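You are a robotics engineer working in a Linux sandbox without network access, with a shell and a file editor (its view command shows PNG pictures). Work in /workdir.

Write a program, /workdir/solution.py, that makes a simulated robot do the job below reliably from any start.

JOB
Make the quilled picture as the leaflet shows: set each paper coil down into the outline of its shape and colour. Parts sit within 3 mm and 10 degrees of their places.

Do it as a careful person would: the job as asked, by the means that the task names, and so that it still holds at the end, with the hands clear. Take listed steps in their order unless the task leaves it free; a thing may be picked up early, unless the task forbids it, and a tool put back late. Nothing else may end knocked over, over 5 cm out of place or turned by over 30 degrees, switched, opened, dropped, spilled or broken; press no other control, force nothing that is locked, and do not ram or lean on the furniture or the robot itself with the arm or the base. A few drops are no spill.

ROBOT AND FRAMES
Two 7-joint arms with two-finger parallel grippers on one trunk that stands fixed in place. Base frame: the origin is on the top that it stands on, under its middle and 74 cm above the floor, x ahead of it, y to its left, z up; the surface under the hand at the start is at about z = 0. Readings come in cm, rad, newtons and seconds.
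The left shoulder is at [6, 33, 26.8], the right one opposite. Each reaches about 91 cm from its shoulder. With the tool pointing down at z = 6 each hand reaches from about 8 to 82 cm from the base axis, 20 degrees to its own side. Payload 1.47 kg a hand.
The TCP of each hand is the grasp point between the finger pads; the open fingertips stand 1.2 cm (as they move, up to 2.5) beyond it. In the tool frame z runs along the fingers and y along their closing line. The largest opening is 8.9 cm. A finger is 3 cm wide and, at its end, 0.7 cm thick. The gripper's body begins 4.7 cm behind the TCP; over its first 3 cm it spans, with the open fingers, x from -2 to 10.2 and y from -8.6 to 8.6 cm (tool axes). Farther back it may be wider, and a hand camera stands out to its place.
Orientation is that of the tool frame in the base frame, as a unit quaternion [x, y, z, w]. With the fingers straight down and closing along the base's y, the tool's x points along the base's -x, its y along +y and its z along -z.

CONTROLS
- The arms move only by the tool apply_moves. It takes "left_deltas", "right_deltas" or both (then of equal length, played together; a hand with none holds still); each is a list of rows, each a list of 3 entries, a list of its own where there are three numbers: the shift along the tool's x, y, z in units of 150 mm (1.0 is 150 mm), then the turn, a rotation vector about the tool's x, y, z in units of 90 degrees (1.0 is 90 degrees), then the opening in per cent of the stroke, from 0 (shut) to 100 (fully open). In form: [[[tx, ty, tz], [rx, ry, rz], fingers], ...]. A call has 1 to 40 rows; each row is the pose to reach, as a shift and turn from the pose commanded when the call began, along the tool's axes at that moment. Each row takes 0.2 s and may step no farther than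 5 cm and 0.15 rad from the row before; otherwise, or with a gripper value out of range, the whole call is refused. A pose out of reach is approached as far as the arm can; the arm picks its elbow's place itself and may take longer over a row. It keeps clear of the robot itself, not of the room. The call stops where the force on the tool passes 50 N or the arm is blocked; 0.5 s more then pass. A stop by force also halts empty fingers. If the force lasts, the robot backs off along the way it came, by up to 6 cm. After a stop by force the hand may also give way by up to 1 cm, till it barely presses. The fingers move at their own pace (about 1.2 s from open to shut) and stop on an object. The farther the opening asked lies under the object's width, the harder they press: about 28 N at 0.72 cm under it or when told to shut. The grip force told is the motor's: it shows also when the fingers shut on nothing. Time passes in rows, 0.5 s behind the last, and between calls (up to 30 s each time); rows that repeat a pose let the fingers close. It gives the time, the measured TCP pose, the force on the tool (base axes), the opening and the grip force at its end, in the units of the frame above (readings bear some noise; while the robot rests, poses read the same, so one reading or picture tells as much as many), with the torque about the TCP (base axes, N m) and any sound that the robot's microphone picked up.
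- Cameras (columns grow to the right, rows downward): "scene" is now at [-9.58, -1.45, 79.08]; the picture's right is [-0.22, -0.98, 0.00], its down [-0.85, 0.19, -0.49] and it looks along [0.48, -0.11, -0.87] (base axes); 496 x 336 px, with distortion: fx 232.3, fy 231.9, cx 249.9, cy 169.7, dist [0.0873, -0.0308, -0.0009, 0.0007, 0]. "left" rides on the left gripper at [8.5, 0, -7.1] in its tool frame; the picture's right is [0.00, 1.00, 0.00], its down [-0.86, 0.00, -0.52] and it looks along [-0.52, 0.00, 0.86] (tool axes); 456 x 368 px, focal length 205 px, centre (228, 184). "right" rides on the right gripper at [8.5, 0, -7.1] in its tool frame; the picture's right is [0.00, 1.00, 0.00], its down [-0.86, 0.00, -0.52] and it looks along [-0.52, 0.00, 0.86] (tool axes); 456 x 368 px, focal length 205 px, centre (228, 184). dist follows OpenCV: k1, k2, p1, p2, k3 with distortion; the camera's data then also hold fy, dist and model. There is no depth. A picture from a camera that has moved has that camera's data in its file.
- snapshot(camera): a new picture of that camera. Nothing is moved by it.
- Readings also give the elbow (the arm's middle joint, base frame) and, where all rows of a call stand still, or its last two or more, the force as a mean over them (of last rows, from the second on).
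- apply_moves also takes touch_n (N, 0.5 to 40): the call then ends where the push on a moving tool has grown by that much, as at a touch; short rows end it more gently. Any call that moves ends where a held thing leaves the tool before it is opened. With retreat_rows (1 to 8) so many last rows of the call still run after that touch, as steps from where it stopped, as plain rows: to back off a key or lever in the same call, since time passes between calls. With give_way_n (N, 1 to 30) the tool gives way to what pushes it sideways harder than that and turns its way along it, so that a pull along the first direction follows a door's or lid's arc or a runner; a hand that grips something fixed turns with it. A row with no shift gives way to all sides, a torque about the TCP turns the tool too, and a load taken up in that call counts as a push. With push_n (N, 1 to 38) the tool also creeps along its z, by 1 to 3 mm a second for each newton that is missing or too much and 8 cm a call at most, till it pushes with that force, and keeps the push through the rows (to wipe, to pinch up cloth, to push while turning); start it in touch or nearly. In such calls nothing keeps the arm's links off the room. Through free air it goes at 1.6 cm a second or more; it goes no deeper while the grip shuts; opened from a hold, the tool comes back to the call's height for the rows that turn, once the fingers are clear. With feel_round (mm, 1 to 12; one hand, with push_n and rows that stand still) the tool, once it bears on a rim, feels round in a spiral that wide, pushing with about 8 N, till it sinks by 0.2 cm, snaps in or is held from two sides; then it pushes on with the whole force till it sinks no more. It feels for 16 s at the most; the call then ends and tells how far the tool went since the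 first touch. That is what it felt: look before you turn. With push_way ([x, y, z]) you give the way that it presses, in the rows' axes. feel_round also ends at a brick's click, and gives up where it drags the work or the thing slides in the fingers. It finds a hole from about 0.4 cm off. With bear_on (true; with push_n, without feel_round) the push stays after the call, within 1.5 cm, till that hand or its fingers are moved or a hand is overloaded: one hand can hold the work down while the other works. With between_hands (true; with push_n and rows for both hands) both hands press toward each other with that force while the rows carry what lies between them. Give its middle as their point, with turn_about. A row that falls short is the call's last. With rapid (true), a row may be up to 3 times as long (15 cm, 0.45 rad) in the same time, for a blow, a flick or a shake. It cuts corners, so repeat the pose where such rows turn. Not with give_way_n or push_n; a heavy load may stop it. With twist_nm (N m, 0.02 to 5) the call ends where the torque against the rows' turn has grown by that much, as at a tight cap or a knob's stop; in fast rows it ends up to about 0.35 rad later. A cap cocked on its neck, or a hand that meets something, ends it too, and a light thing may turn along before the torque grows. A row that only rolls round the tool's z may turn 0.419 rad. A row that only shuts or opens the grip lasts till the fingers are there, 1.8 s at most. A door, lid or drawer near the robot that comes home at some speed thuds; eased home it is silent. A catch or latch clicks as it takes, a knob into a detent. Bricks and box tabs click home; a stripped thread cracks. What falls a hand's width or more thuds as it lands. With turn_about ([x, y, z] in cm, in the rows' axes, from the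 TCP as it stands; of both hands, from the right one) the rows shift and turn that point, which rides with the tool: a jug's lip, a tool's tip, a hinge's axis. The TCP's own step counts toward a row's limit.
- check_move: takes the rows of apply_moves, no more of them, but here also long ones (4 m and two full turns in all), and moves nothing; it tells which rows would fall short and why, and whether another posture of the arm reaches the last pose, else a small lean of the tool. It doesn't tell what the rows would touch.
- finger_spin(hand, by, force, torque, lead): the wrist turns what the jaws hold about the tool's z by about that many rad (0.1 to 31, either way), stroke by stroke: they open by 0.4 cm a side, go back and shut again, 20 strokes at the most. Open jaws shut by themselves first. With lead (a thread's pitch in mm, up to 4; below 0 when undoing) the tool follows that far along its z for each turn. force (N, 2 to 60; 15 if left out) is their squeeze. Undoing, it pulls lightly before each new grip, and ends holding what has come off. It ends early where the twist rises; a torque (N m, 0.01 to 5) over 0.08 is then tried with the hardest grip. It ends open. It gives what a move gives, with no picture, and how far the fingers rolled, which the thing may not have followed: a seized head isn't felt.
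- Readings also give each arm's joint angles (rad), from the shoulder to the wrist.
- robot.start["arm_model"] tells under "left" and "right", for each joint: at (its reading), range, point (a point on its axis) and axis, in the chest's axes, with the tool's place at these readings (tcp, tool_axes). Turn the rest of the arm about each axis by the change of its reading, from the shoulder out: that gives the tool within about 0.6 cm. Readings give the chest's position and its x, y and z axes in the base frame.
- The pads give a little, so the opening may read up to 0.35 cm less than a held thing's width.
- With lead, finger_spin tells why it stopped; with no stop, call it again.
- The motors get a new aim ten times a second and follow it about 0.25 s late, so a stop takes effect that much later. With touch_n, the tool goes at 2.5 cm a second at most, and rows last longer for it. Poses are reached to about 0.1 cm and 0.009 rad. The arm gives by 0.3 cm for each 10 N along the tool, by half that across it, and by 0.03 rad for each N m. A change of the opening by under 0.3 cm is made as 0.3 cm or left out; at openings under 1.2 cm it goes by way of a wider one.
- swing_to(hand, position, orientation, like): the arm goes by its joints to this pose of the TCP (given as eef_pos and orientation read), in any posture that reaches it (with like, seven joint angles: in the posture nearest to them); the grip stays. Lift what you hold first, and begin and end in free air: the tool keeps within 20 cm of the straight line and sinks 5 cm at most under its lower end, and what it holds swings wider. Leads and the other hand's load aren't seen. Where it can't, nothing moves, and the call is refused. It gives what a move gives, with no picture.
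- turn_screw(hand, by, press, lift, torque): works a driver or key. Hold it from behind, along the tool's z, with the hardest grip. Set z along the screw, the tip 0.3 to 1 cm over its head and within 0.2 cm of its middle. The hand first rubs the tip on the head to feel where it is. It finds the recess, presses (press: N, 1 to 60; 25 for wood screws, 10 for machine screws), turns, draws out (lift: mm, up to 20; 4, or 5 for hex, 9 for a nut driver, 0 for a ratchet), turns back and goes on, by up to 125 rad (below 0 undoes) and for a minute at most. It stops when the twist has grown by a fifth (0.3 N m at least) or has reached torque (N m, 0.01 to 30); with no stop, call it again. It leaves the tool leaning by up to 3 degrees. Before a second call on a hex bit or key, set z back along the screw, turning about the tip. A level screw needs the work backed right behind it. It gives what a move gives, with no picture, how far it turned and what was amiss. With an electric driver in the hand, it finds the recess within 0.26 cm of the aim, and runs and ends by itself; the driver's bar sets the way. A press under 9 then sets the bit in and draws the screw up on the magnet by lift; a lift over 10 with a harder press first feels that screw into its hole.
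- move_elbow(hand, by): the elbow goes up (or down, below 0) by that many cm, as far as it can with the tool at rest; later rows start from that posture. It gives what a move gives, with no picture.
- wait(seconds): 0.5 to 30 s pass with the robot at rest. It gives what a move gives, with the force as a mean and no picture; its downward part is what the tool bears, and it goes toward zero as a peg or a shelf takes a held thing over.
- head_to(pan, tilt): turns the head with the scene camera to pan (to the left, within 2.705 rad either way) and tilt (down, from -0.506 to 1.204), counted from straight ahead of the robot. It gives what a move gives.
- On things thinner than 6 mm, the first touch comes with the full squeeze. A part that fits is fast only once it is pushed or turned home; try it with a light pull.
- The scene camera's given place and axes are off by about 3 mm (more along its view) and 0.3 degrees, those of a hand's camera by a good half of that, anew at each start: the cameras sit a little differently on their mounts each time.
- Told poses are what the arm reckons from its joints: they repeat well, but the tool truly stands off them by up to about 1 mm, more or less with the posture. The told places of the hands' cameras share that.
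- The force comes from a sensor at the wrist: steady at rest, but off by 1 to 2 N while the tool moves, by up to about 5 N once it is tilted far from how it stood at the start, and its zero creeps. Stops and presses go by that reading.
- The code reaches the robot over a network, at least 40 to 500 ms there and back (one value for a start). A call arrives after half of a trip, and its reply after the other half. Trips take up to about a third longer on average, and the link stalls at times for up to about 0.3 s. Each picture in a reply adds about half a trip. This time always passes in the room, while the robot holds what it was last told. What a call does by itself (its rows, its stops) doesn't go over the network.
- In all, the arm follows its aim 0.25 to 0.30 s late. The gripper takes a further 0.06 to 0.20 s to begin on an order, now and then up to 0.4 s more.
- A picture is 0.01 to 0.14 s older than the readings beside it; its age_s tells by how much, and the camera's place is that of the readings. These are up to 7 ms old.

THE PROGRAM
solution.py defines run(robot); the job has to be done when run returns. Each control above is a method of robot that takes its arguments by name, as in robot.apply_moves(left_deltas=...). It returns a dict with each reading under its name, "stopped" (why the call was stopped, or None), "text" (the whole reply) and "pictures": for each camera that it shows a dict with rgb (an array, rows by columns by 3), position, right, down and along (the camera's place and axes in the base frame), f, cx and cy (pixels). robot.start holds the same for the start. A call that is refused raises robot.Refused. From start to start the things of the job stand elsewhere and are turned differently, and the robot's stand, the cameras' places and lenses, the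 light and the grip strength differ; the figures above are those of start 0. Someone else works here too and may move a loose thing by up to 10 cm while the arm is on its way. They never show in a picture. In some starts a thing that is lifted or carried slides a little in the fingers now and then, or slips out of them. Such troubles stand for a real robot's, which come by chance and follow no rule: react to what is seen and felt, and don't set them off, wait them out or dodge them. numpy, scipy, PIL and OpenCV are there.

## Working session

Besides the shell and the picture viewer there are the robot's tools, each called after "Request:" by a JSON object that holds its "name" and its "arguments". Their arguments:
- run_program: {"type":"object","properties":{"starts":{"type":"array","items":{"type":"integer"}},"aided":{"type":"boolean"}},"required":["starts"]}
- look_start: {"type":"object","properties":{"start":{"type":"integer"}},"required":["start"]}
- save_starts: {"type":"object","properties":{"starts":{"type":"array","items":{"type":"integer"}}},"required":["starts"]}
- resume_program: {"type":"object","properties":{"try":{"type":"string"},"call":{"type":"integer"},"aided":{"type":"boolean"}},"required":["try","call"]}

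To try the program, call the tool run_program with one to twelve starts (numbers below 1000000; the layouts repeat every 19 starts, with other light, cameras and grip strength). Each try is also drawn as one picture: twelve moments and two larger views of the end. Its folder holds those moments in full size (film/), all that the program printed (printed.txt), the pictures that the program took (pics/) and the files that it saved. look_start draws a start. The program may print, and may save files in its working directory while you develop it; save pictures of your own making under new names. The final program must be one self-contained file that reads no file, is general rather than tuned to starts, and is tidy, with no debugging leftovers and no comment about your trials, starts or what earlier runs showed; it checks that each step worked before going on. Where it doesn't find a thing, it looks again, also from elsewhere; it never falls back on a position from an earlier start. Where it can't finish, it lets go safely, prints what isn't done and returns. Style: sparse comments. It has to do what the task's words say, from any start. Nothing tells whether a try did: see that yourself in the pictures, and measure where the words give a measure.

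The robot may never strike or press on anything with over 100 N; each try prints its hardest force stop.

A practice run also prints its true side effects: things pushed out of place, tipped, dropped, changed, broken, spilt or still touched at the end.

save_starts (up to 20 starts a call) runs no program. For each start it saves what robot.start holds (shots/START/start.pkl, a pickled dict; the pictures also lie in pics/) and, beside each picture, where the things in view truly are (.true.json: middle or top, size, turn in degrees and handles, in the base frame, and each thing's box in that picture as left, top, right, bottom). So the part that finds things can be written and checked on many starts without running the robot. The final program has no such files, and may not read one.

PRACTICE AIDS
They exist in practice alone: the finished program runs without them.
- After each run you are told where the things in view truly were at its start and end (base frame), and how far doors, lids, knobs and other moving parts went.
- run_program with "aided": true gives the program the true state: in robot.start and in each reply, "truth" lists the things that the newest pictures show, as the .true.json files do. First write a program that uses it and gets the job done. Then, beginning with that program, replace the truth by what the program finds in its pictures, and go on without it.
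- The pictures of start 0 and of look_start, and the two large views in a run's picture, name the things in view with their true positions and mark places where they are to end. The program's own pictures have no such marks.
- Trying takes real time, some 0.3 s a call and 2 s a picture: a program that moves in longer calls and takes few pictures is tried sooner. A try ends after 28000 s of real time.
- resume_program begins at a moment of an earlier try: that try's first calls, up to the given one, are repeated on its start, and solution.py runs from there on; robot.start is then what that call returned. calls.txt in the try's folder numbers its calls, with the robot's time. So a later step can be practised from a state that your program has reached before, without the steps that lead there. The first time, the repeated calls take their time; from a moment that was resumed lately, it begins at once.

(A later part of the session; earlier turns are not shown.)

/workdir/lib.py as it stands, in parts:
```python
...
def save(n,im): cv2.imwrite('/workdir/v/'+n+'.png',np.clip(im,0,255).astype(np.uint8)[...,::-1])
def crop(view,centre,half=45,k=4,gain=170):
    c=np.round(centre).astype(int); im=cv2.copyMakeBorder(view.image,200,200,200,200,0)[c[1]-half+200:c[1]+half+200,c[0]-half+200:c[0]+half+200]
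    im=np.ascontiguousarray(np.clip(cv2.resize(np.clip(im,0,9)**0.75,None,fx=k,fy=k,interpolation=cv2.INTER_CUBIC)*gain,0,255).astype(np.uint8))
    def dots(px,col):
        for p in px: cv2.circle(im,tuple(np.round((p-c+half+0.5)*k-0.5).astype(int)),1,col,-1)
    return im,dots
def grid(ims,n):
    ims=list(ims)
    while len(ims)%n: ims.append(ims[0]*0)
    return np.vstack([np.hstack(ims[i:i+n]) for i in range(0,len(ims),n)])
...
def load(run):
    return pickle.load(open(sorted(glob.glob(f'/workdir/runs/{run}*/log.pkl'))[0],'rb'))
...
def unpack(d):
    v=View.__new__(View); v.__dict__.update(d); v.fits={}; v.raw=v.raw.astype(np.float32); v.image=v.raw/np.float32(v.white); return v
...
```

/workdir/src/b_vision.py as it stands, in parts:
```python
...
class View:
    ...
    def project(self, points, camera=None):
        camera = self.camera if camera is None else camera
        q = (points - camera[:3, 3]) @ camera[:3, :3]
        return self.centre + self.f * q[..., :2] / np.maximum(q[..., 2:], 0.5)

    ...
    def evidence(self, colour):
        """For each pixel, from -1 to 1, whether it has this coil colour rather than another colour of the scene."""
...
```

Request:
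{"name": "run_program", "arguments": {"starts": [0], "aided": true}}

```text
start 0: the program ran to its end; ended at 109 s after 281 calls; force stops 0; side effects: none; picture: runs/012_start0/film.png
truly, at the start (base frame, cm): framed quilling board middle [34.5, -6.1, 1.6], turned -92.0 degrees; brown round coil middle [38.9, 27.7, 1.3], turned -95.0 degrees; orange petal coil middle [30.1, -39.9, 1.3], turned 112.0 degrees; yellow petal coil middle [42.7, 12.4, 1.3], turned 93.0 degrees; orange petal coil middle [45.5, 20.3, 1.3], turned 106.0 degrees; yellow petal coil middle [31.7, 13.5, 1.3], turned -97.0 degrees; orange petal coil middle [37.1, -32.9, 1.3], turned 88.0 degrees; yellow petal coil middle [36.9, -40.1, 1.3], turned -83.0 degrees; orange petal coil middle [48.3, -9.8, 1.3], turned -118.0 degrees; yellow petal coil middle [46.8, -23.5, 1.3], turned 6.0 degrees; green leaf coil middle [38.4, 13.3, 1.3], turned 77.0 degrees; green leaf coil middle [25.1, 20.9, 1.3], turned -73.0 degrees; purple oval coil middle [43.9, -33.1, 1.3], turned 67.0 degrees; blue wing coil middle [22.4, -30.5, 1.3], turned -99.0 degrees; blue wing coil middle [34.8, -23.5, 1.3], turned -176.0 degrees; pink wing coil middle [38.7, 20.5, 1.3], turned -105.0 degrees
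truly, at the end (base frame, cm): framed quilling board middle [34.5, -6.1, 1.6], turned -92.0 degrees; brown round coil middle [38.9, 27.7, 1.3], turned -95.0 degrees; orange petal coil middle [30.1, -39.9, 1.3], turned 112.0 degrees; yellow petal coil middle [42.7, 12.4, 1.3], turned 93.0 degrees; orange petal coil middle [45.5, 20.3, 1.3], turned 106.0 degrees; yellow petal coil middle [31.7, 13.5, 1.3], turned -97.0 degrees; orange petal coil middle [37.1, -32.9, 1.3], turned 88.0 degrees; yellow petal coil middle [36.9, -40.1, 1.3], turned -83.0 degrees; orange petal coil middle [48.3, -9.8, 1.3], turned -118.0 degrees; yellow petal coil middle [46.8, -23.5, 1.3], turned 6.0 degrees; green leaf coil middle [38.4, 13.3, 1.3], turned 77.0 degrees; green leaf coil middle [25.1, 20.9, 1.3], turned -73.0 degrees; purple oval coil middle [43.9, -33.1, 1.3], turned 67.0 degrees; blue wing coil middle [22.4, -30.5, 1.3], turned -99.0 degrees; blue wing coil middle [34.8, -23.5, 1.3], turned -176.0 degrees; pink wing coil middle [38.7, 20.5, 1.3], turned -105.0 degrees
10 9 20:  ok  B3.9 B5.0 B0.4 B4.9 B5.1  | 26:  ok  B2.9 B4.0 B4.0 B3.5 B4.1  | 32:  ok  B2.2 B3.1 B2.9 B2.7 B3.1  | 40:  ok   ok  B2.3 B1.9 B1.9 B2.3 
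10 10.2 20:  ok   ok   ok  B2.5 B2.2 B2.0  | 26:  ok   ok   ok  B1.2  ok   ok   | 32:  ok   ok   ok  B0.6  ok   ok   | 40:  ok   ok   ok   ok   ok   ok  
10 11.5 20:  ok   ok   ok  B0.5  ok   ok   | 26:  ok   ok   ok   ok   ok   ok   | 32:  ok   ok   ok   ok   ok   ok   | 40:  ok   ok   ok   ok   ok   ok  
55 9 20:  ok   ok  B3.1 B3.9 B4.8 B3.3  | 26:  ok   ok  B1.9 B2.1 B2.0 B2.3  | 32:  ok   ok   ok  B1.3  ok  B1.7  | 40:  ok   ok   ok  B0.6  ok   ok  
55 10.2 20:  ok   ok   ok  B0.9 B1.4  ok   | 26:  ok   ok   ok   ok   ok   ok   | 32:  ok   ok   ok   ok   ok   ok   | 40:  ok   ok   ok   ok   ok   ok  
55 11.5 20:  ok   ok   ok   ok   ok   ok   | 26:  ok   ok   ok   ok   ok   ok   | 32:  ok   ok   ok   ok   ok   ok   | 40:  ok   ok   ok   ok   ok   ok  
100 9 20: B3.9 B2.7 B1.8 B1.0 B0.6  ok   | 26: B3.0 B2.6 B1.5 B0.9 B0.6  ok   | 32: B2.4 B2.1 B1.5 B0.9 B0.5  ok   | 40: B1.8 B1.6 B1.2 B0.7 B0.5 B2.3 
100 10.2 20: B3.7 B2.5 B1.7 B0.9 B0.6  ok   | 26: B2.8 B2.4 B1.4 B0.8 B0.5  ok   | 32: B2.2 B1.9 B1.3 B0.8 B0.5  ok   | 40: B1.6 B1.5 B1.1 B0.6 B0.4 B3.6 
100 11.5 20: B3.5 B2.3 B1.5 B0.8 B0.5  ok   | 26: B2.5 B2.2 B1.3 B0.8 B0.5  ok   | 32: B1.9 B1.7 B1.2 B0.7 B0.4  ok   | 40: B1.5 B1.3 B0.9 B0.6 B0.4 B1.1 
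L 10 r9 0: r4.4 r2.8 r5.5  | r9 15: B4.3 B0.5 B2.2  | r9 30:  ok  B3.6 B3.6  | r10.2 0: B3.4 B2.0 B4.4  | r10.2 15:  ok  B0.6 B0.8  | r10.2 30:  ok  B1.0 B1.0 
L 55 r9 0: r2.1 r2.5 r0.8  | r9 15: r0.8 r1.2 r2.7  | r9 30:  ok  B1.6 B1.6  | r10.2 0: r1.2 r1.6 r4.6  | r10.2 15:  ok  B3.5 r1.4  | r10.2 30:  ok   ok   ok  
L 100 r9 0: r2.9 r1.9 r3.3  | r9 15: r3.3 r4.6 r3.6  | r9 30: B0.6 B1.2 B1.2  | r10.2 0: r2.5 r0.5 r3.1  | r10.2 15: r1.9 r3.6 r2.8  | r10.2 30: B0.7  ok   ok
```

```bash
cd /workdir && cat > t42.py <<'EOF'
from lib import *
C=[];M=[]
for f in ('c1.pkl','c2.pkl'): c,m=pickle.load(open(f,'rb')); C+=c; M+=m
print([(c['run'][9:],c['k'],c['colour']) for c in C]); print([(m['run'][9:],m['k']) for m in M])
ims=[]
def ev(v,colour,p,half=45,k=3):
    im,_=crop(v,v.project(p),half,k,120); w=copy.copy(v); e=v.evidence(colour); w.image=np.stack([np.clip(-e,0,1),np.clip(e,0,1),0*e],-1)*2; return [im,crop(w,v.project(p),half,k,120)[0]]
c=C[0]
for v in map(unpack,c['views'][:2]): ims+=ev(v,'brown',np.array([37.5,13,3.5]))
for c in [c for c in C if c['colour']!='brown' and c['colour']!='blue'][:4]:
    v=unpack(c['views'][1]); ims+=ev(v,c['colour'],np.array(c['around'])); print(c['run'],c['k'],c['colour'],c['around'])
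save('a',grid(ims,4))
EOF
python3 t42.py
```

```text
[('1', 42, 'brown'), ('1', 52, 'brown'), ('1', 62, 'brown'), ('1', 72, 'brown'), ('1', 83, 'brown'), ('1', 93, 'brown'), ('1', 104, 'brown'), ('1', 114, 'brown'), ('1', 125, 'brown'), ('1', 135, 'brown'), ('1', 146, 'brown'), ('1', 156, 'brown'), ('1', 167, 'brown'), ('1', 177, 'brown'), ('1', 188, 'brown'), ('1', 198, 'brown'), ('1', 209, 'brown'), ('1', 288, 'orange'), ('6', 475, 'red'), ('6', 487, 'red'), ('6', 534, 'red'), ('6', 542, 'red'), ('6', 591, 'orange'), ('6', 599, 'orange'), ('6', 605, 'red'), ('6', 631, 'red'), ('6', 678, 'red'), ('6', 686, 'red'), ('6', 735, 'orange'), ('6', 743, 'orange'), ('6', 749, 'red'), ('6', 778, 'red'), ('6', 843, 'red'), ('6', 851, 'red'), ('4', 1128, 'yellow'), ('4', 1136, 'yellow'), ('16', 114, 'yellow'), ('16', 368, 'pink'), ('16', 592, 'pink'), ('16', 1130, 'pink'), ('16', 1256, 'pink'), ('16', 1544, 'pink'), ('16', 1570, 'blue'), ('16', 1578, 'blue'), ('16', 1594, 'pink'), ('12', 38, 'orange')]
[('1', 949), ('6', 548), ('6', 692), ('6', 857), ('4', 835), ('4', 1084), ('4', 1157), ('16', 824), ('16', 1360), ('16', 1888), ('12', 1115), ('12', 1392), ('12', 1628)]
011_start1 288 orange [ 38.883 -21.391   1.3  ]
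011_start6 475 red [ 16.394 -31.392   0.8  ]
011_start6 487 red [ 16.207 -31.094   0.858]
011_start6 534 red [34.504  7.035  0.   ]
```

View /workdir/v/a.png

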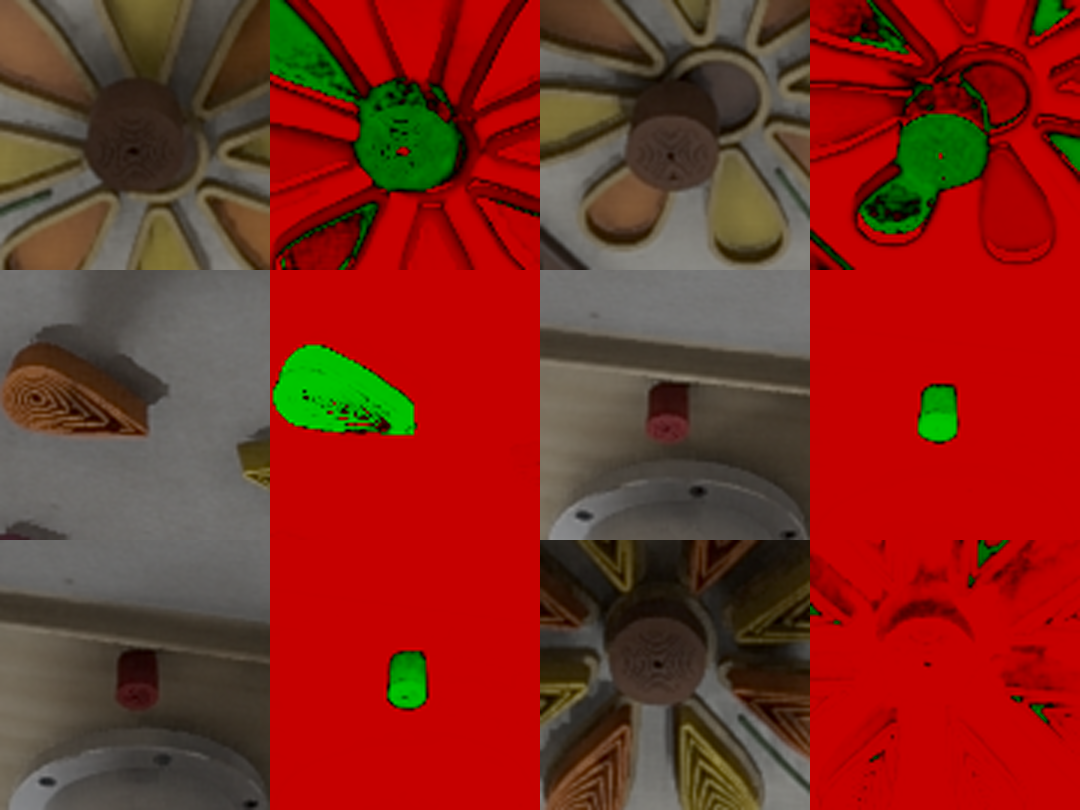

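```bash
cd /workdir && ls && wc -l src/*.py && cat src/a_kit.py src/b_vision.py
```

```text
ba.pkl
ba.py
base.py
build.py
c1.pkl
c2.pkl
cal0.pkl
dev.py
dev_tail.py
devlog.py
exp1.py
exp2.py
exp3.py
explore1.py
explore2.py
explore3.py
explore4.py
explore5.py
geo.py
hover.pkl
kin.py
lib.py
moves.pkl
pics
runs
scene19.pkl
shots
slid.pkl
solution.py
src
src_011
src_v1
start0
t1.py
t10.py
t11.py
t12.py
t13.py
t14.py
t15.py
t16.py
t17.py
t18.py
t19.py
t2.py
t20.py
t21.py
t22.py
t23.py
t24.py
t25.py
t26.py
t27.py
t28.py
t29.py
t3.py
t30.py
t31.py
t32.py
t33.py
t34.py
t35.py
t36.py
t37.py
t38.py
t39.py
t4.py
t40.py
t41.py
t42.py
t5.py
t6.py
t7.py
t8.py
t9.py
tr.sh
v
  174 src/a_kit.py
  415 src/b_vision.py
  149 src/c_spot.py
  160 src/d_table.py
  209 src/e_hand.py
  193 src/f_plan.py
  375 src/g_job.py
 1675 total
"""Makes the quilled picture: each coil is picked up, lined up by the hand camera and set into its outline.

Lengths are in cm and angles in rad. Poses are 4 x 4 matrices in the base frame unless named otherwise.
"""
import contextlib
import copy
import itertools
import math
from collections import Counter, namedtuple
from functools import lru_cache

import cv2
import numpy as np
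from scipy.spatial.transform import Rotation

# ---------------------------------------------------------------- the kit

Kind = namedtuple('Kind', 'form length width tint')
KINDS = {
    'brown': Kind('round', 2.28, 2.28, (0.457, 0.31, 0.233)),
    'orange': Kind('petal', 4.2, 2.0, (0.59, 0.289, 0.121)),
    'yellow': Kind('petal', 4.2, 2.0, (0.493, 0.40, 0.107)),
    'green': Kind('leaf', 4.2, 1.8, (0.26, 0.497, 0.243)),
    'purple': Kind('oval', 3.36, 1.28, (0.31, 0.215, 0.475)),
    'blue': Kind('wing', 3.35, 2.1, (0.16, 0.275, 0.565)),
    'pink': Kind('wing', 2.55, 1.6, (0.453, 0.224, 0.323)),
    'red': Kind('round', 1.68, 1.68, (0.625, 0.18, 0.195)),
}
LEAFLET_STEPS = (('brown',), ('orange',), ('yellow',), ('green',), ('purple',), ('pink', 'blue'), ('red',))

# Outlines in the board's frame: colour, centre of the widest part, and direction away from the point (degrees).
OUTLINES = [('brown', -4.8, 2.0, 0.0)] + [
    (('orange', 'yellow')[k % 2], -4.8 + 5.05 * math.cos(math.radians(22.5 + 45 * k)),
     2.0 + 5.05 * math.sin(math.radians(22.5 + 45 * k)), 22.5 + 45 * k) for k in range(8)] + [
    ('green', -7.7, -6.6, -15.0), ('green', -1.7, -6.6, 15.0), ('purple', 6.6, 4.0, 75.0),
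    ('blue', 3.907, 6.507, 137.2), ('blue', 10.186, 4.825, 12.8), ('pink', 3.628, 2.747, -157.2),
    ('pink', 8.548, 1.429, -52.8), ('red', 4.0, -4.0, 0.0), ('red', 7.3, -3.2, 0.0), ('red', 10.0, -5.4, 0.0)]

COIL_HEIGHT = 1.6
BOARD_SIZE, FRAME_WIDTH = (26.8, 20.8), 1.455
CANVAS_Z, RIM_Z, FRAME_Z = 2.1, 2.7, 2.62
RIM_OFFSET, RIM_HALF = 0.165, 0.115
TRAY_SIZE, TRAY_RIM_WIDTH = (29.8, 79.0), 0.7
MAT_Z, TRAY_RIM_Z = 0.5, 1.5
GREY, CANVAS, RIM, FRAME, WOOD = ((0.333, 0.333, 0.333), (0.344, 0.338, 0.318), (0.43, 0.355, 0.215),
                                  (0.44, 0.313, 0.247), (0.395, 0.343, 0.262))


# ---------------------------------------------------------------- geometry

def wrap(angle):
    return (angle + math.pi) % (2 * math.pi) - math.pi


def unit(v):
    v = np.asarray(v, float)
    return v / (np.linalg.norm(v, axis=-1, keepdims=True) + 1e-9)


def rigid(shift=(0, 0, 0), turn=(0, 0, 0)):
    T = np.eye(4)
    T[:3, :3] = cv2.Rodrigues(np.array(turn, float))[0]
    T[:3, 3] = shift
    return T


def flat(x, y, z, yaw):
    return rigid((x, y, z), (0, 0, yaw))


def raised(T, height):
    return rigid((0, 0, height)) @ T


def inverse(T):
    return np.linalg.inv(T)


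def carry(T, points):
    return np.asarray(points, float) @ T[:3, :3].T + T[:3, 3]


def twist(T):
    return np.r_[T[:3, 3], Rotation.from_matrix(T[:3, :3]).as_rotvec()]


def heading(T):
    return math.atan2(T[1, 0], T[0, 0])


def lean(T):
    return math.acos(min(1.0, abs(T[2, 2])))


def apart(A, B):
    return float(np.linalg.norm(A[:2, 3] - B[:2, 3]))


def at_height(points, z):
    return np.c_[points[:, :2], np.full(len(points), z)]


def box(x0, x1, y0, y1, z0, z1):
    return np.array([(x, y, z) for z in (z0, z1) for x, y in ((x0, y0), (x1, y0), (x1, y1), (x0, y1))], float)


@lru_cache(maxsize=None)
def contour(colour, grow=0.0, count=0):
    """Points and normals round a coil's shape, about the centre of its widest part: corners, or evenly spaced."""
    form, length, width, _ = KINDS[colour]
    t = np.linspace(0, 1, 401)
    if form == 'leaf':
        x = length * (t - 0.5)
        radius = (length ** 2 + width ** 2) / (4 * width)
        side = np.c_[x, np.sqrt(radius ** 2 - x ** 2) - radius + width / 2]
    elif form in ('petal', 'wing'):
        r, reach = width / 2, length - width / 2
        tangent = np.array([-r / reach, math.sqrt(1 - (r / reach) ** 2)])
        bulge = 0.28 * t * (1 - t) * (form == 'petal')
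        side = np.vstack([r * np.c_[np.cos(np.pi * t), np.sin(np.pi * t)],
                          np.outer(1 - t, [-reach, 0]) + np.outer(r * t + bulge, tangent)])
    else:
        side = np.c_[length / 2 * np.cos(np.pi * t), width / 2 * np.sin(np.pi * t)]
    shape = np.vstack([side, side * [1, -1]])
    a = np.linspace(0, 2 * np.pi, 720 if count else 72, endpoint=False)
    normals = np.c_[np.cos(a), np.sin(a)]
    points = shape[(normals @ shape.T).argmax(1)] + grow * normals
    if count:
        ring = np.c_[points, normals][np.r_[:len(a), 0]]
        arc = np.r_[0, np.cumsum(np.linalg.norm(np.diff(ring[:, :2], axis=0), axis=1) + 1e-9)]
        ring = np.stack([np.interp((np.arange(count) + 0.5) * arc[-1] / count, arc, c) for c in ring.T], 1)
        points, normals = ring[:, :2], unit(ring[:, 2:])
    return at_height(points, 0), at_height(normals, 0)


@lru_cache(maxsize=None)
def prism(colour):
    ring = contour(colour)[0]
    return np.vstack([at_height(ring, -COIL_HEIGHT / 2), at_height(ring, COIL_HEIGHT / 2)])


def seat(index):
    """Pose of a coil that sits in its outline, in the board's frame."""
    _, x, y, degrees = OUTLINES[index]
    return flat(x, y, CANVAS_Z + COIL_HEIGHT / 2, math.radians(degrees))


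@lru_cache(maxsize=None)
def rim_lines():
    """Points along the middle of every rim's top, with their normals, in the board's frame."""
    points, normals = [], []
    for index, (colour, *_) in enumerate(OUTLINES):
        ring, out = contour(colour, RIM_OFFSET, int(8 + 8 * KINDS[colour].length))
        points.append(at_height(carry(seat(index), ring), RIM_Z))
        normals.append(out @ seat(index)[:3, :3].T)
    return np.vstack(points), np.vstack(normals)


CAMERA_MOUNT = rigid((8.51, 0, -7.035), (-0.4262, -0.4262, 1.5285))


def fingertip(opening):
    """How far the fingertips stand beyond the TCP."""
    return 2.48 - 1.28 * (max(opening - 1, 0) / 7.87) ** 2.8


def finger_boxes(opening):
    """The pads, the thicker roots and the links of both fingers, in the tool frame."""
    tip, half = fingertip(opening), opening / 2
    sizes = ((1.5, 0.0, 0.7, 0.0, 3.8), (1.5, 0.4, 1.3, 1.5, 4.0), (1.8, 0.0, 2.6, 3.2, 6.0), (1.8, 0.0, 6.0, 5.0, 8.0))
    return [box(-x, x, side * (half + y0), side * (half + y1), tip - z0, tip - z1)
            for x, y0, y1, z0, z1 in sizes for side in (1, -1)]


# ---------------------------------------------------------------- pictures

def camera_pose(picture):
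    axes = np.array([picture['right'], picture['down'], picture['along']], float).T
    T = rigid(picture['position'])
    T[:3, :3] = Rotation.from_matrix(axes).as_matrix()
    return T


class View:
    """A pinhole picture in units of the mat's colour, with the camera's pose and, on a hand, the tool's."""

    def __init__(self, picture, white, correction=np.eye(4), opening=None):
        rgb = np.asarray(picture['rgb'])
        self.f = float(picture['f'])
        self.centre = np.array([picture['cx'] - 0.5, picture['cy'] - 0.5])
        if picture.get('dist') is not None:
            lens = np.array([[self.f, 0, self.centre[0]], [0, picture.get('fy', self.f), self.centre[1]], [0, 0, 1]])
            ideal = lens.copy()
            ideal[1, 1] = self.f
            rgb = cv2.undistort(rgb, lens, np.array(picture['dist'], float), None, ideal)
        self.raw = rgb.astype(np.float32)
        self.image = self.raw / np.float32(white)
        self.told = camera_pose(picture)
        self.camera = self.told @ correction
        self.tool = None
        self.fits = {}
        self.hand = np.zeros(rgb.shape[:2], np.uint8)
        if opening is not None:
            self.tool = self.told @ inverse(CAMERA_MOUNT)
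            self.hand[330:] = 1
            self.paint(self.hand, [carry(self.tool, b) for b in finger_boxes(opening)])

    def from_tool(self):
        """The same picture with everything counted in the tool's frame."""
        view = copy.copy(self)
        view.camera, view.tool = inverse(self.tool) @ self.camera, np.eye(4)
        return view

    def project(self, points, camera=None):
        camera = self.camera if camera is None else camera
        q = (points - camera[:3, 3]) @ camera[:3, :3]
        return self.centre + self.f * q[..., :2] / np.maximum(q[..., 2:], 0.5)

    def ground(self, pixels, z):
        rays = np.c_[(np.reshape(pixels, (-1, 2)) - self.centre) / self.f, np.ones(np.size(pixels) // 2)]
        rays = rays @ self.camera[:3, :3].T
        return self.camera[:3, 3] + rays * ((z - self.camera[2, 3]) / np.minimum(rays[:, 2:], -0.02))

    def sample(self, pixels, image=None):
        image = self.image if image is None else image
        grid = pixels.reshape(-1, pixels.shape[-2], 2).astype(np.float32)
        values = cv2.remap(image, grid, None, cv2.INTER_LINEAR, borderMode=cv2.BORDER_REPLICATE)
        return values.reshape(pixels.shape[:-1] + image.shape[2:])

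    def paint(self, mask, solids, origin=(0, 0)):
        for solid in solids:
            pixels = np.clip(self.project(solid) - origin, -2000, 2000)
            cv2.fillConvexPoly(mask, cv2.convexHull(np.round(pixels * 16).astype(np.int32)), 1, shift=4)
        return mask

    def cover(self, solids=(), margin=2):
        """Mask of what the hand and the given solids hide."""
        mask = self.paint(self.hand.copy(), solids)
        return cv2.dilate(mask, np.ones((2 * margin + 1,) * 2, np.uint8))

    def clear(self, pixels, mask, border=4):
        rows, cols = mask.shape
        u, v = np.round(np.clip(pixels, -1, 1e4)).astype(int).T
        inside = (u >= border) & (u < cols - border) & (v >= border) & (v < rows - border)
        return inside & (mask[v.clip(0, rows - 1), u.clip(0, cols - 1)] == 0)

    def top_view(self, frame, half, cell, z):
        """The plane z seen from above; columns run along the frame's x and rows along its y."""
        xs, ys = (np.arange(-round(h / cell), round(h / cell) + 1) * cell for h in half)
        grid = np.stack(np.broadcast_arrays(xs[None], ys[:, None], z), -1)
        pixels = self.project(carry(frame, grid))
        seen = self.clear(pixels.reshape(-1, 2), self.hand, 1).reshape(grid.shape[:2])
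        return self.sample(pixels), seen

    def evidence(self, colour):
        """For each pixel, from -1 to 1, whether it has this coil colour rather than another colour of the scene."""
        if not self.fits:
            smooth = cv2.GaussianBlur(self.image, (0, 0), 0.6)
            tints = {name: kind.tint for name, kind in KINDS.items()} | dict(enumerate((GREY, CANVAS, WOOD, RIM)))
            self.fits.update({name: likeness(smooth, tint, 0.05, 0.012) for name, tint in tints.items()})
        own, rival = self.fits[colour], np.max([fit for name, fit in self.fits.items() if name != colour], 0)
        return (own - rival) / (own + rival + 0.02)


def likeness(colours, tint, spread, noise=0.025):
    """Near 1 where a colour is the tint in any light; very dark colours fit every tint."""
    along = colours @ unit(tint).astype(np.float32)
    off = np.maximum((colours ** 2).sum(-1) - along ** 2, 0)
    return np.exp(-0.5 * off / (spread * np.abs(along) + noise) ** 2)


def robust_fit(residuals, sigmas, start=None, steps=4):
    """Least squares over pixel residuals with outliers weighted down and the parameters tied to zero by sigmas."""
    sigmas = np.asarray(sigmas, float)
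    x = np.zeros(len(sigmas)) if start is None else start.copy()
    for step in range(steps):
        r = residuals(x)
        J = np.stack([(residuals(x + 1e-4 * e) - r) / 1e-4 for e in np.eye(len(x))], 1)
        scale = max(0.45, 1.5 * np.median(np.abs(r)))
        w = 1 / (1 + (r / scale) ** 2) / max(1.0, scale)
        x -= np.linalg.solve(J.T @ (J * w[:, None]) + np.diag(sigmas ** -2), J.T @ (w * r) + x / sigmas ** 2)
    return x


def peak(scores, offsets):
    rows = np.arange(len(scores))
    k = scores.argmax(1).clip(1, len(offsets) - 2)
    before, best, after = scores[rows, k - 1], scores[rows, k], scores[rows, k + 1]
    fraction = np.clip(0.5 * (before - after) / np.minimum(before - 2 * best + after, -1e-9), -1, 1)
    return offsets[k] + fraction * (offsets[1] - offsets[0]), best


# ---------------------------------------------------------------- board and tray

CANVAS_GLARE = 1.35  # pixels by which the bright canvas shows beyond its edge


def opponent(image):
    total = image.sum(-1) + 0.1
    return np.stack([(image[..., 0] - image[..., 1]) / total, (image[..., 1] - image[..., 2]) / total,
                     0.15 * np.log(total)], -1).astype(np.float32)


@lru_cache(maxsize=None)
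def board_pattern(cell):
    half = np.array(BOARD_SIZE) / 2
    size = int(round(np.hypot(*half) / 0.05))
    image = np.zeros((2 * size + 1, 2 * size + 1, 3), np.float32)

    def fill(points, tint, level):
        cv2.fillConvexPoly(image, np.round(points[:, :2] / 0.05 + size).astype(np.int32), [c * level for c in tint])
    for inset, tint, level in ((0, FRAME, 1.1), (FRAME_WIDTH, CANVAS, 3.4)):
        x, y = half - inset
        fill(box(-x, x, -y, y, 0, 0)[:4], tint, level)
    for index, (colour, *_) in enumerate(OUTLINES):
        fill(carry(seat(index), contour(colour, 0.3)[0]), RIM, 2.0)
        fill(carry(seat(index), contour(colour)[0]), KINDS[colour].tint, 1.7)
    return cv2.GaussianBlur(image, (0, 0), 0.7 * cell / 0.05), size


def search_board(view, around, reach, cell, yaws):
    """The board's pose that best matches its whole pattern, and the match from 0 to 1."""
    pattern, size = board_pattern(cell)
    nx, ny = (int(s / 2 / cell) for s in BOARD_SIZE)
    grid = np.stack(np.meshgrid(np.arange(-nx, nx + 1), np.arange(-ny, ny + 1)), -1) * cell / 0.05 + size
    template = opponent(cv2.remap(pattern, grid.astype(np.float32), None, cv2.INTER_LINEAR))
    best = (flat(around[0], around[1], 0, 0), -1.0)
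    for yaw in yaws:
        frame = flat(around[0], around[1], 0, yaw)
        top, seen = view.top_view(frame, (nx * cell + reach, ny * cell + reach), cell, RIM_Z - 0.2)
        if not seen.any():
            continue
        top = opponent(top)
        top[~seen] = top[seen].mean(0)
        scores = cv2.matchTemplate(top, template, cv2.TM_CCOEFF_NORMED)
        _, score, _, place = cv2.minMaxLoc(scores)
        if score > best[1]:
            x, y = (np.array(place) - (np.array(scores.shape[::-1]) - 1) / 2) * cell
            best = (frame @ rigid((x, y, 0)), score)
    return best


def fan(board, degrees, step):
    return heading(board) + np.radians(np.arange(-degrees, degrees + 0.1, step))


def track_board(view, board):
    """The board's pose in a close picture, sought near its last known one and, failing that, farther afield."""
    found, match = search_board(view, board[:2, 3], 2.5, 0.15, fan(board, 3, 1))
    if match < 0.6:
        rough, _ = search_board(view, board[:2, 3], 13, 0.3, fan(board, 45, 3))
        found, _ = max((found, match), search_board(view, rough[:2, 3], 1.0, 0.15, fan(rough, 3, 1)), key=lambda f: f[1])
    return found


def canvas_white(view, board):
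    """The picture's value of a neutral grey, judged from the bare canvas."""
    spots = [(x, y, CANVAS_Z) for x in np.arange(1.8, 11, 0.5) for y in (-0.6, -1.1, -1.6)]
    spots += [(x, y, CANVAS_Z) for x in (1.4, 1.9) for y in np.arange(-8, 8, 0.5)]
    pixels = view.project(carry(board, spots))
    pixels = pixels[view.clear(pixels, view.hand)]
    if len(pixels) < 10:
        return None
    values = view.sample(pixels, view.raw)
    lit = values[(values.sum(1) >= np.percentile(values.sum(1), 30)) & (values.max(1) < 250)]
    return np.median(lit if len(lit) > 5 else values, 0) / (3.5 * np.array(CANVAS))


def rim_matches(view, board, mask, reach):
    """Where the rims' tops show near their expected places: model points, pixels, normals and the count looked for."""
    points, normals = rim_lines()
    pixels, across = image_normals(view, board, points, normals)
    half = np.abs(((view.project(carry(board, points + RIM_HALF * normals)) - pixels) * across).sum(1))
    keep = view.clear(pixels, mask, 8) & (half > 0.95)
    points, pixels, across, half = points[keep], pixels[keep], across[keep], half[keep, None]
    if not len(points):
        return points, pixels, across, 0
    offsets = np.arange(-reach, reach + 0.01, 0.25)

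    def colours(shift):
        return view.sample(pixels[:, None] + across[:, None] * (offsets + shift)[..., None])
    middle, left, right = colours(0 * half), colours(-half - 0.8), colours(half + 0.8)
    steps = np.linalg.norm(colours(0.8 - half) - left, axis=-1) * np.linalg.norm(colours(half - 0.8) - right, axis=-1)
    brighter = middle.sum(-1) > np.minimum(left.sum(-1), right.sum(-1))
    shift, score = peak(np.sqrt(steps) * likeness(middle, RIM, 0.06) * brighter, offsets)
    found = score > 0.04
    return points[found], (pixels + across * shift[:, None])[found], across[found], len(points)


def step_middle(view, pixels, normals, shift):
    """Refines the shifts to where the colour is half way from one side of an edge to the other."""
    window = np.arange(-2.5, 2.51, 0.5)
    for _ in range(2):
        profile = view.sample(pixels[:, None] + normals[:, None] * (shift[:, None] + window)[..., None])
        inner, outer = profile[:, :3].mean(1), profile[:, -3:].mean(1)
        share = ((profile - outer[:, None]) * (inner - outer)[:, None]).sum(-1)
        share /= ((inner - outer) ** 2).sum(-1)[:, None] + 1e-6
        shift = shift + np.clip(share[:, 2:-2].clip(0, 1).sum(1) * 0.5 - 1.75, -0.7, 0.7)
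    return shift


def both_sides(view, pixels, normals, reach):
    """Shifts along the normals, and for each of them the colours just before and just behind."""
    offsets = np.arange(-reach - 2.5, reach + 2.51, 0.5)
    profile = view.sample(pixels[:, None] + normals[:, None] * offsets[:, None])
    n = len(offsets) - 10
    return (offsets[5:-5], *(sum(profile[:, k:k + n] for k in ks) / 3 for ks in ((1, 2, 3), (7, 8, 9))))


def rectangle(size, step):
    """Points along the sides of a rectangle about the origin, and their outward normals."""
    x, y = np.array(size) / 2
    sides = [((s * x, t, 0), (s, 0, 0)) for s in (1, -1) for t in np.arange(step - y, y - step / 2, step)]
    sides += [((t, s * y, 0), (0, s, 0)) for s in (1, -1) for t in np.arange(step - x, x - step / 2, step)]
    return np.array(sides).transpose(1, 0, 2)


def image_normals(view, T, points, normals):
    """The pixels of points on level edges, and the directions square to those edges in the picture."""
    pixels = view.project(carry(T, points))
    along = unit(view.project(carry(T, points + 0.01 * np.cross((0, 0, 1), normals))) - pixels)
    return pixels, np.c_[-along[:, 1], along[:, 0]]


def frame_matches(view, board, mask, reach):
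    """Where the canvas shows to end at the frame: model points, pixels, normals and the count looked for."""
    points, normals = rectangle(np.subtract(BOARD_SIZE, 2 * FRAME_WIDTH), 0.4)
    wall_hidden = ((carry(inverse(board), view.camera[:3, 3]) - points) * normals).sum(1) > 0
    points[:, 2] = np.where(wall_hidden, FRAME_Z, CANVAS_Z)
    pixels, across = image_normals(view, board, points, normals)
    pixels = pixels + CANVAS_GLARE * across
    keep = view.clear(pixels - 3 * across, mask, 8) & view.clear(pixels + 3 * across, mask, 8)
    points, pixels, across = points[keep], pixels[keep], across[keep]
    if not len(points):
        return points, pixels, across, 0
    offsets, inner, outer = both_sides(view, pixels, across, reach)
    shift, score = peak(np.log((inner[..., 2] + 0.03) / (outer[..., 2] + 0.03)) * likeness(inner, CANVAS, 0.1), offsets)
    pixels = pixels + across * (step_middle(view, pixels, across, shift)[:, None] - CANVAS_GLARE)
    found = score > 0.3
    return points[found], pixels[found], across[found], len(points)


def misfit(view, T, match, camera=None):
    points, pixels, normals = match[:3]
    return ((view.project(carry(T, points), camera) - pixels) * normals).sum(1)


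def board_matches(view, board, mask, reach):
    rims, frame = rim_matches(view, board, mask, reach), frame_matches(view, board, mask, reach)
    return [np.vstack(pair) for pair in zip(rims[:3], frame[:3])], rims, frame


def fit_board(view, guess, mask):
    """Refines the board's pose in one picture; gives None unless both its rims and its frame agree with that."""
    x = np.zeros(6)
    for reach in (5, 2.5, 1.5):
        match, *parts = board_matches(view, guess @ rigid(x[:3], x[3:]), mask, reach)
        if len(match[0]) < 40:
            return None
        x = robust_fit(lambda x: misfit(view, guess @ rigid(x[:3], x[3:]), match), (1, 1, 0.08, 0.003, 0.003, 0.1), x)
    board = guess @ rigid(x[:3], x[3:])
    agreeing = [(np.abs(misfit(view, board, part)) < 0.6).sum() for part in parts]
    return board if all(count + 4 >= 0.33 * part[3] for count, part in zip(agreeing, parts)) else None


def level(board):
    return flat(board[0, 3], board[1, 3], 0, heading(board))


def fit_mount(views, boards):
    """The error of a hand camera's told pose, from pictures of the board taken at several turns of the wrist."""
    matches = [board_matches(v, b, v.cover((), 3), 1.5)[0] for v, b in zip(views, boards)]
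    start = level(boards[0])

    def residuals(x):
        board, correction = start @ flat(x[6], x[7], 0, x[8]), rigid(x[:3], x[3:6])
        return np.concatenate([misfit(v, board, m, v.told @ correction) for v, m in zip(views, matches)])
    x = robust_fit(residuals, (0.2, 0.2, 0.2, 0.002, 0.001, 0.001, 2, 2, 0.1), steps=10)
    return rigid(x[:3], x[3:6]), start @ flat(x[6], x[7], 0, x[8])


def greyness(image):
    return likeness(image, GREY, 0.05) - likeness(image, WOOD, 0.07)


def search_tray(view, board):
    cell, reach = 0.3, 14.0
    nx, ny = (int(s / 2 / cell) for s in TRAY_SIZE)
    template = np.full((2 * ny + 17, 2 * nx + 17), -1, np.float32)
    template[8:-8, 8:-8] = 0
    template[9:-9, 9:-9] = 1
    template[17:-17, 17:-17] = 0
    best = (None, -np.inf)
    for yaw in np.radians(np.arange(-20, 20.1, 1)):
        frame = flat(board[0, 3], board[1, 3], 0, yaw)
        top, seen = view.top_view(frame, ((nx + 8) * cell + reach, (ny + 8) * cell + reach), cell, 1.0)
        scores = cv2.matchTemplate((greyness(top) * seen).astype(np.float32), template, cv2.TM_CCORR)
        _, score, _, place = cv2.minMaxLoc(scores)
        if score > best[1]:
            x, y = (np.array(place) - (np.array(scores.shape[::-1]) - 1) / 2) * cell
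            best = (frame @ rigid((x, y, 0)), score)
    return best[0]


def fit_tray(views, guess):
    """Refines the tray's pose on the line where the grey mat meets its wooden rim."""
    points, normals = rectangle(TRAY_SIZE, 1.0)
    offsets = np.arange(-1.6, 1.61, 0.05)
    rows = []
    for view in views:
        eye = carry(inverse(guess), view.camera[:3, 3])
        line = points.copy()
        line[:, 2] = np.where(((eye - points) * normals).sum(1) > 0, TRAY_RIM_Z, MAT_Z)
        pixels = view.project(carry(guess, line[:, None] + normals[:, None] * offsets[:, None]))
        keep = view.clear(pixels[:, 0], view.hand) & view.clear(pixels[:, -1], view.hand)
        keep &= np.linalg.norm(pixels[:, 0] - pixels[:, -1], axis=1) > 12
        if keep.any():
            grey = greyness(view.sample(pixels[keep]))
            step = np.r_[np.ones(8), 0, -np.ones(8)][None] / 8
            shift, score = peak(cv2.filter2D(grey, -1, step)[:, 8:-8], offsets[8:-8])
            rows.append(np.c_[(line[keep] + normals[keep] * shift[:, None]), line[keep], normals[keep]][score > 0.7])
    rows = np.vstack(rows) if rows else np.zeros((0, 9))
    if len(rows) < 20:
        return guess
    x = robust_fit(lambda x: 5 * ((carry(flat(x[0], x[1], 0, x[2]), rows[:, 3:6]) - rows[:, :3]) * rows[:, 6:]).sum(1),
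                   (0.5, 0.5, 0.01), steps=8)
    return guess @ flat(x[0], x[1], 0, x[2])


# ---------------------------------------------------------------- coils

def silhouette(view, colour, T):
    """Model points along the edge of a coil's image, with their pixels and outward normals."""
    corners = prism(colour)
    pixels = view.project(carry(T, corners))
    ring = cv2.convexHull(pixels.astype(np.float32), returnPoints=False)[:, 0]
    ring = np.r_[ring, ring[0]]
    sides = np.diff(pixels[ring], axis=0)
    arc = np.r_[0, np.cumsum(np.linalg.norm(sides, axis=1))]
    count = int(np.clip(arc[-1] / 1.5, 16, 160))
    stations = (np.arange(count) + 0.5) * arc[-1] / count
    points = np.stack([np.interp(stations, arc, c) for c in corners[ring].T], 1)
    sides = unit(sides[np.searchsorted(arc, stations).clip(1, len(sides)) - 1])
    return points, view.project(carry(T, points)), np.c_[sides[:, 1], -sides[:, 0]]


def edge_matches(view, colour, T, mask, reach):
    """Where the coil's edge shows near its expected place: model points, pixels, normals and the count looked for."""
    points, pixels, normals = silhouette(view, colour, T)
    keep = view.clear(pixels, mask)
    points, pixels, normals = points[keep], pixels[keep], normals[keep]
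    if not len(points):
        return points, pixels, normals, 0
    offsets, inner, outer = both_sides(view, pixels, normals, reach)
    tint = KINDS[colour].tint
    contrast = np.linalg.norm(inner - outer, axis=-1) / (np.linalg.norm(inner + outer, axis=-1) + 0.15)
    score = np.sqrt(contrast) * likeness(inner, tint, 0.09) * (1 - 0.85 * likeness(outer, tint, 0.06))
    shift, best = peak(score, offsets)
    pixels = pixels + normals * step_middle(view, pixels, normals, shift)[:, None]
    found = best > 0.12
    return points[found], pixels[found], normals[found], len(points)


LEVEL = (1, 1, 0.01, 1e-4, 1e-4, 0.5)
FREE = (1, 1, 1, 0.5, 0.5, 0.5)


def nudged(T, x):
    """A pose shifted by x[:3] and turned about its own origin by x[3:6], both along the outer axes."""
    return rigid(T[:3, 3] + x[:3], x[3:6]) @ rigid(-T[:3, 3]) @ T


def fit_coil(views, colour, guess, sigmas, solids=(), reaches=(5, 3, 1.5, 1.5)):
    """Refines a coil's pose on its edge in the pictures; also gives the share of the visible edge that agrees."""
    masks = [view.cover(solids) for view in views]
    sigmas, x = np.r_[sigmas, 0.08], np.zeros(7)
    if KINDS[colour].form == 'round' and lean(guess) < 0.1:
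        sigmas[5] = 1e-4

    def residuals(x):
        return np.concatenate([misfit(v, nudged(guess, x), m) + x[6] for v, m in zip(views, matches)])
    for reach in reaches:
        matches = [edge_matches(v, colour, nudged(guess, x), m, reach) for v, m in zip(views, masks)]
        if sum(len(m[0]) for m in matches) < 10:
            return guess, 0.0
        x = robust_fit(residuals, sigmas, x, 3)
    return nudged(guess, x), (np.abs(residuals(x)) < 0.8).sum() / sum(m[3] for m in matches)
```

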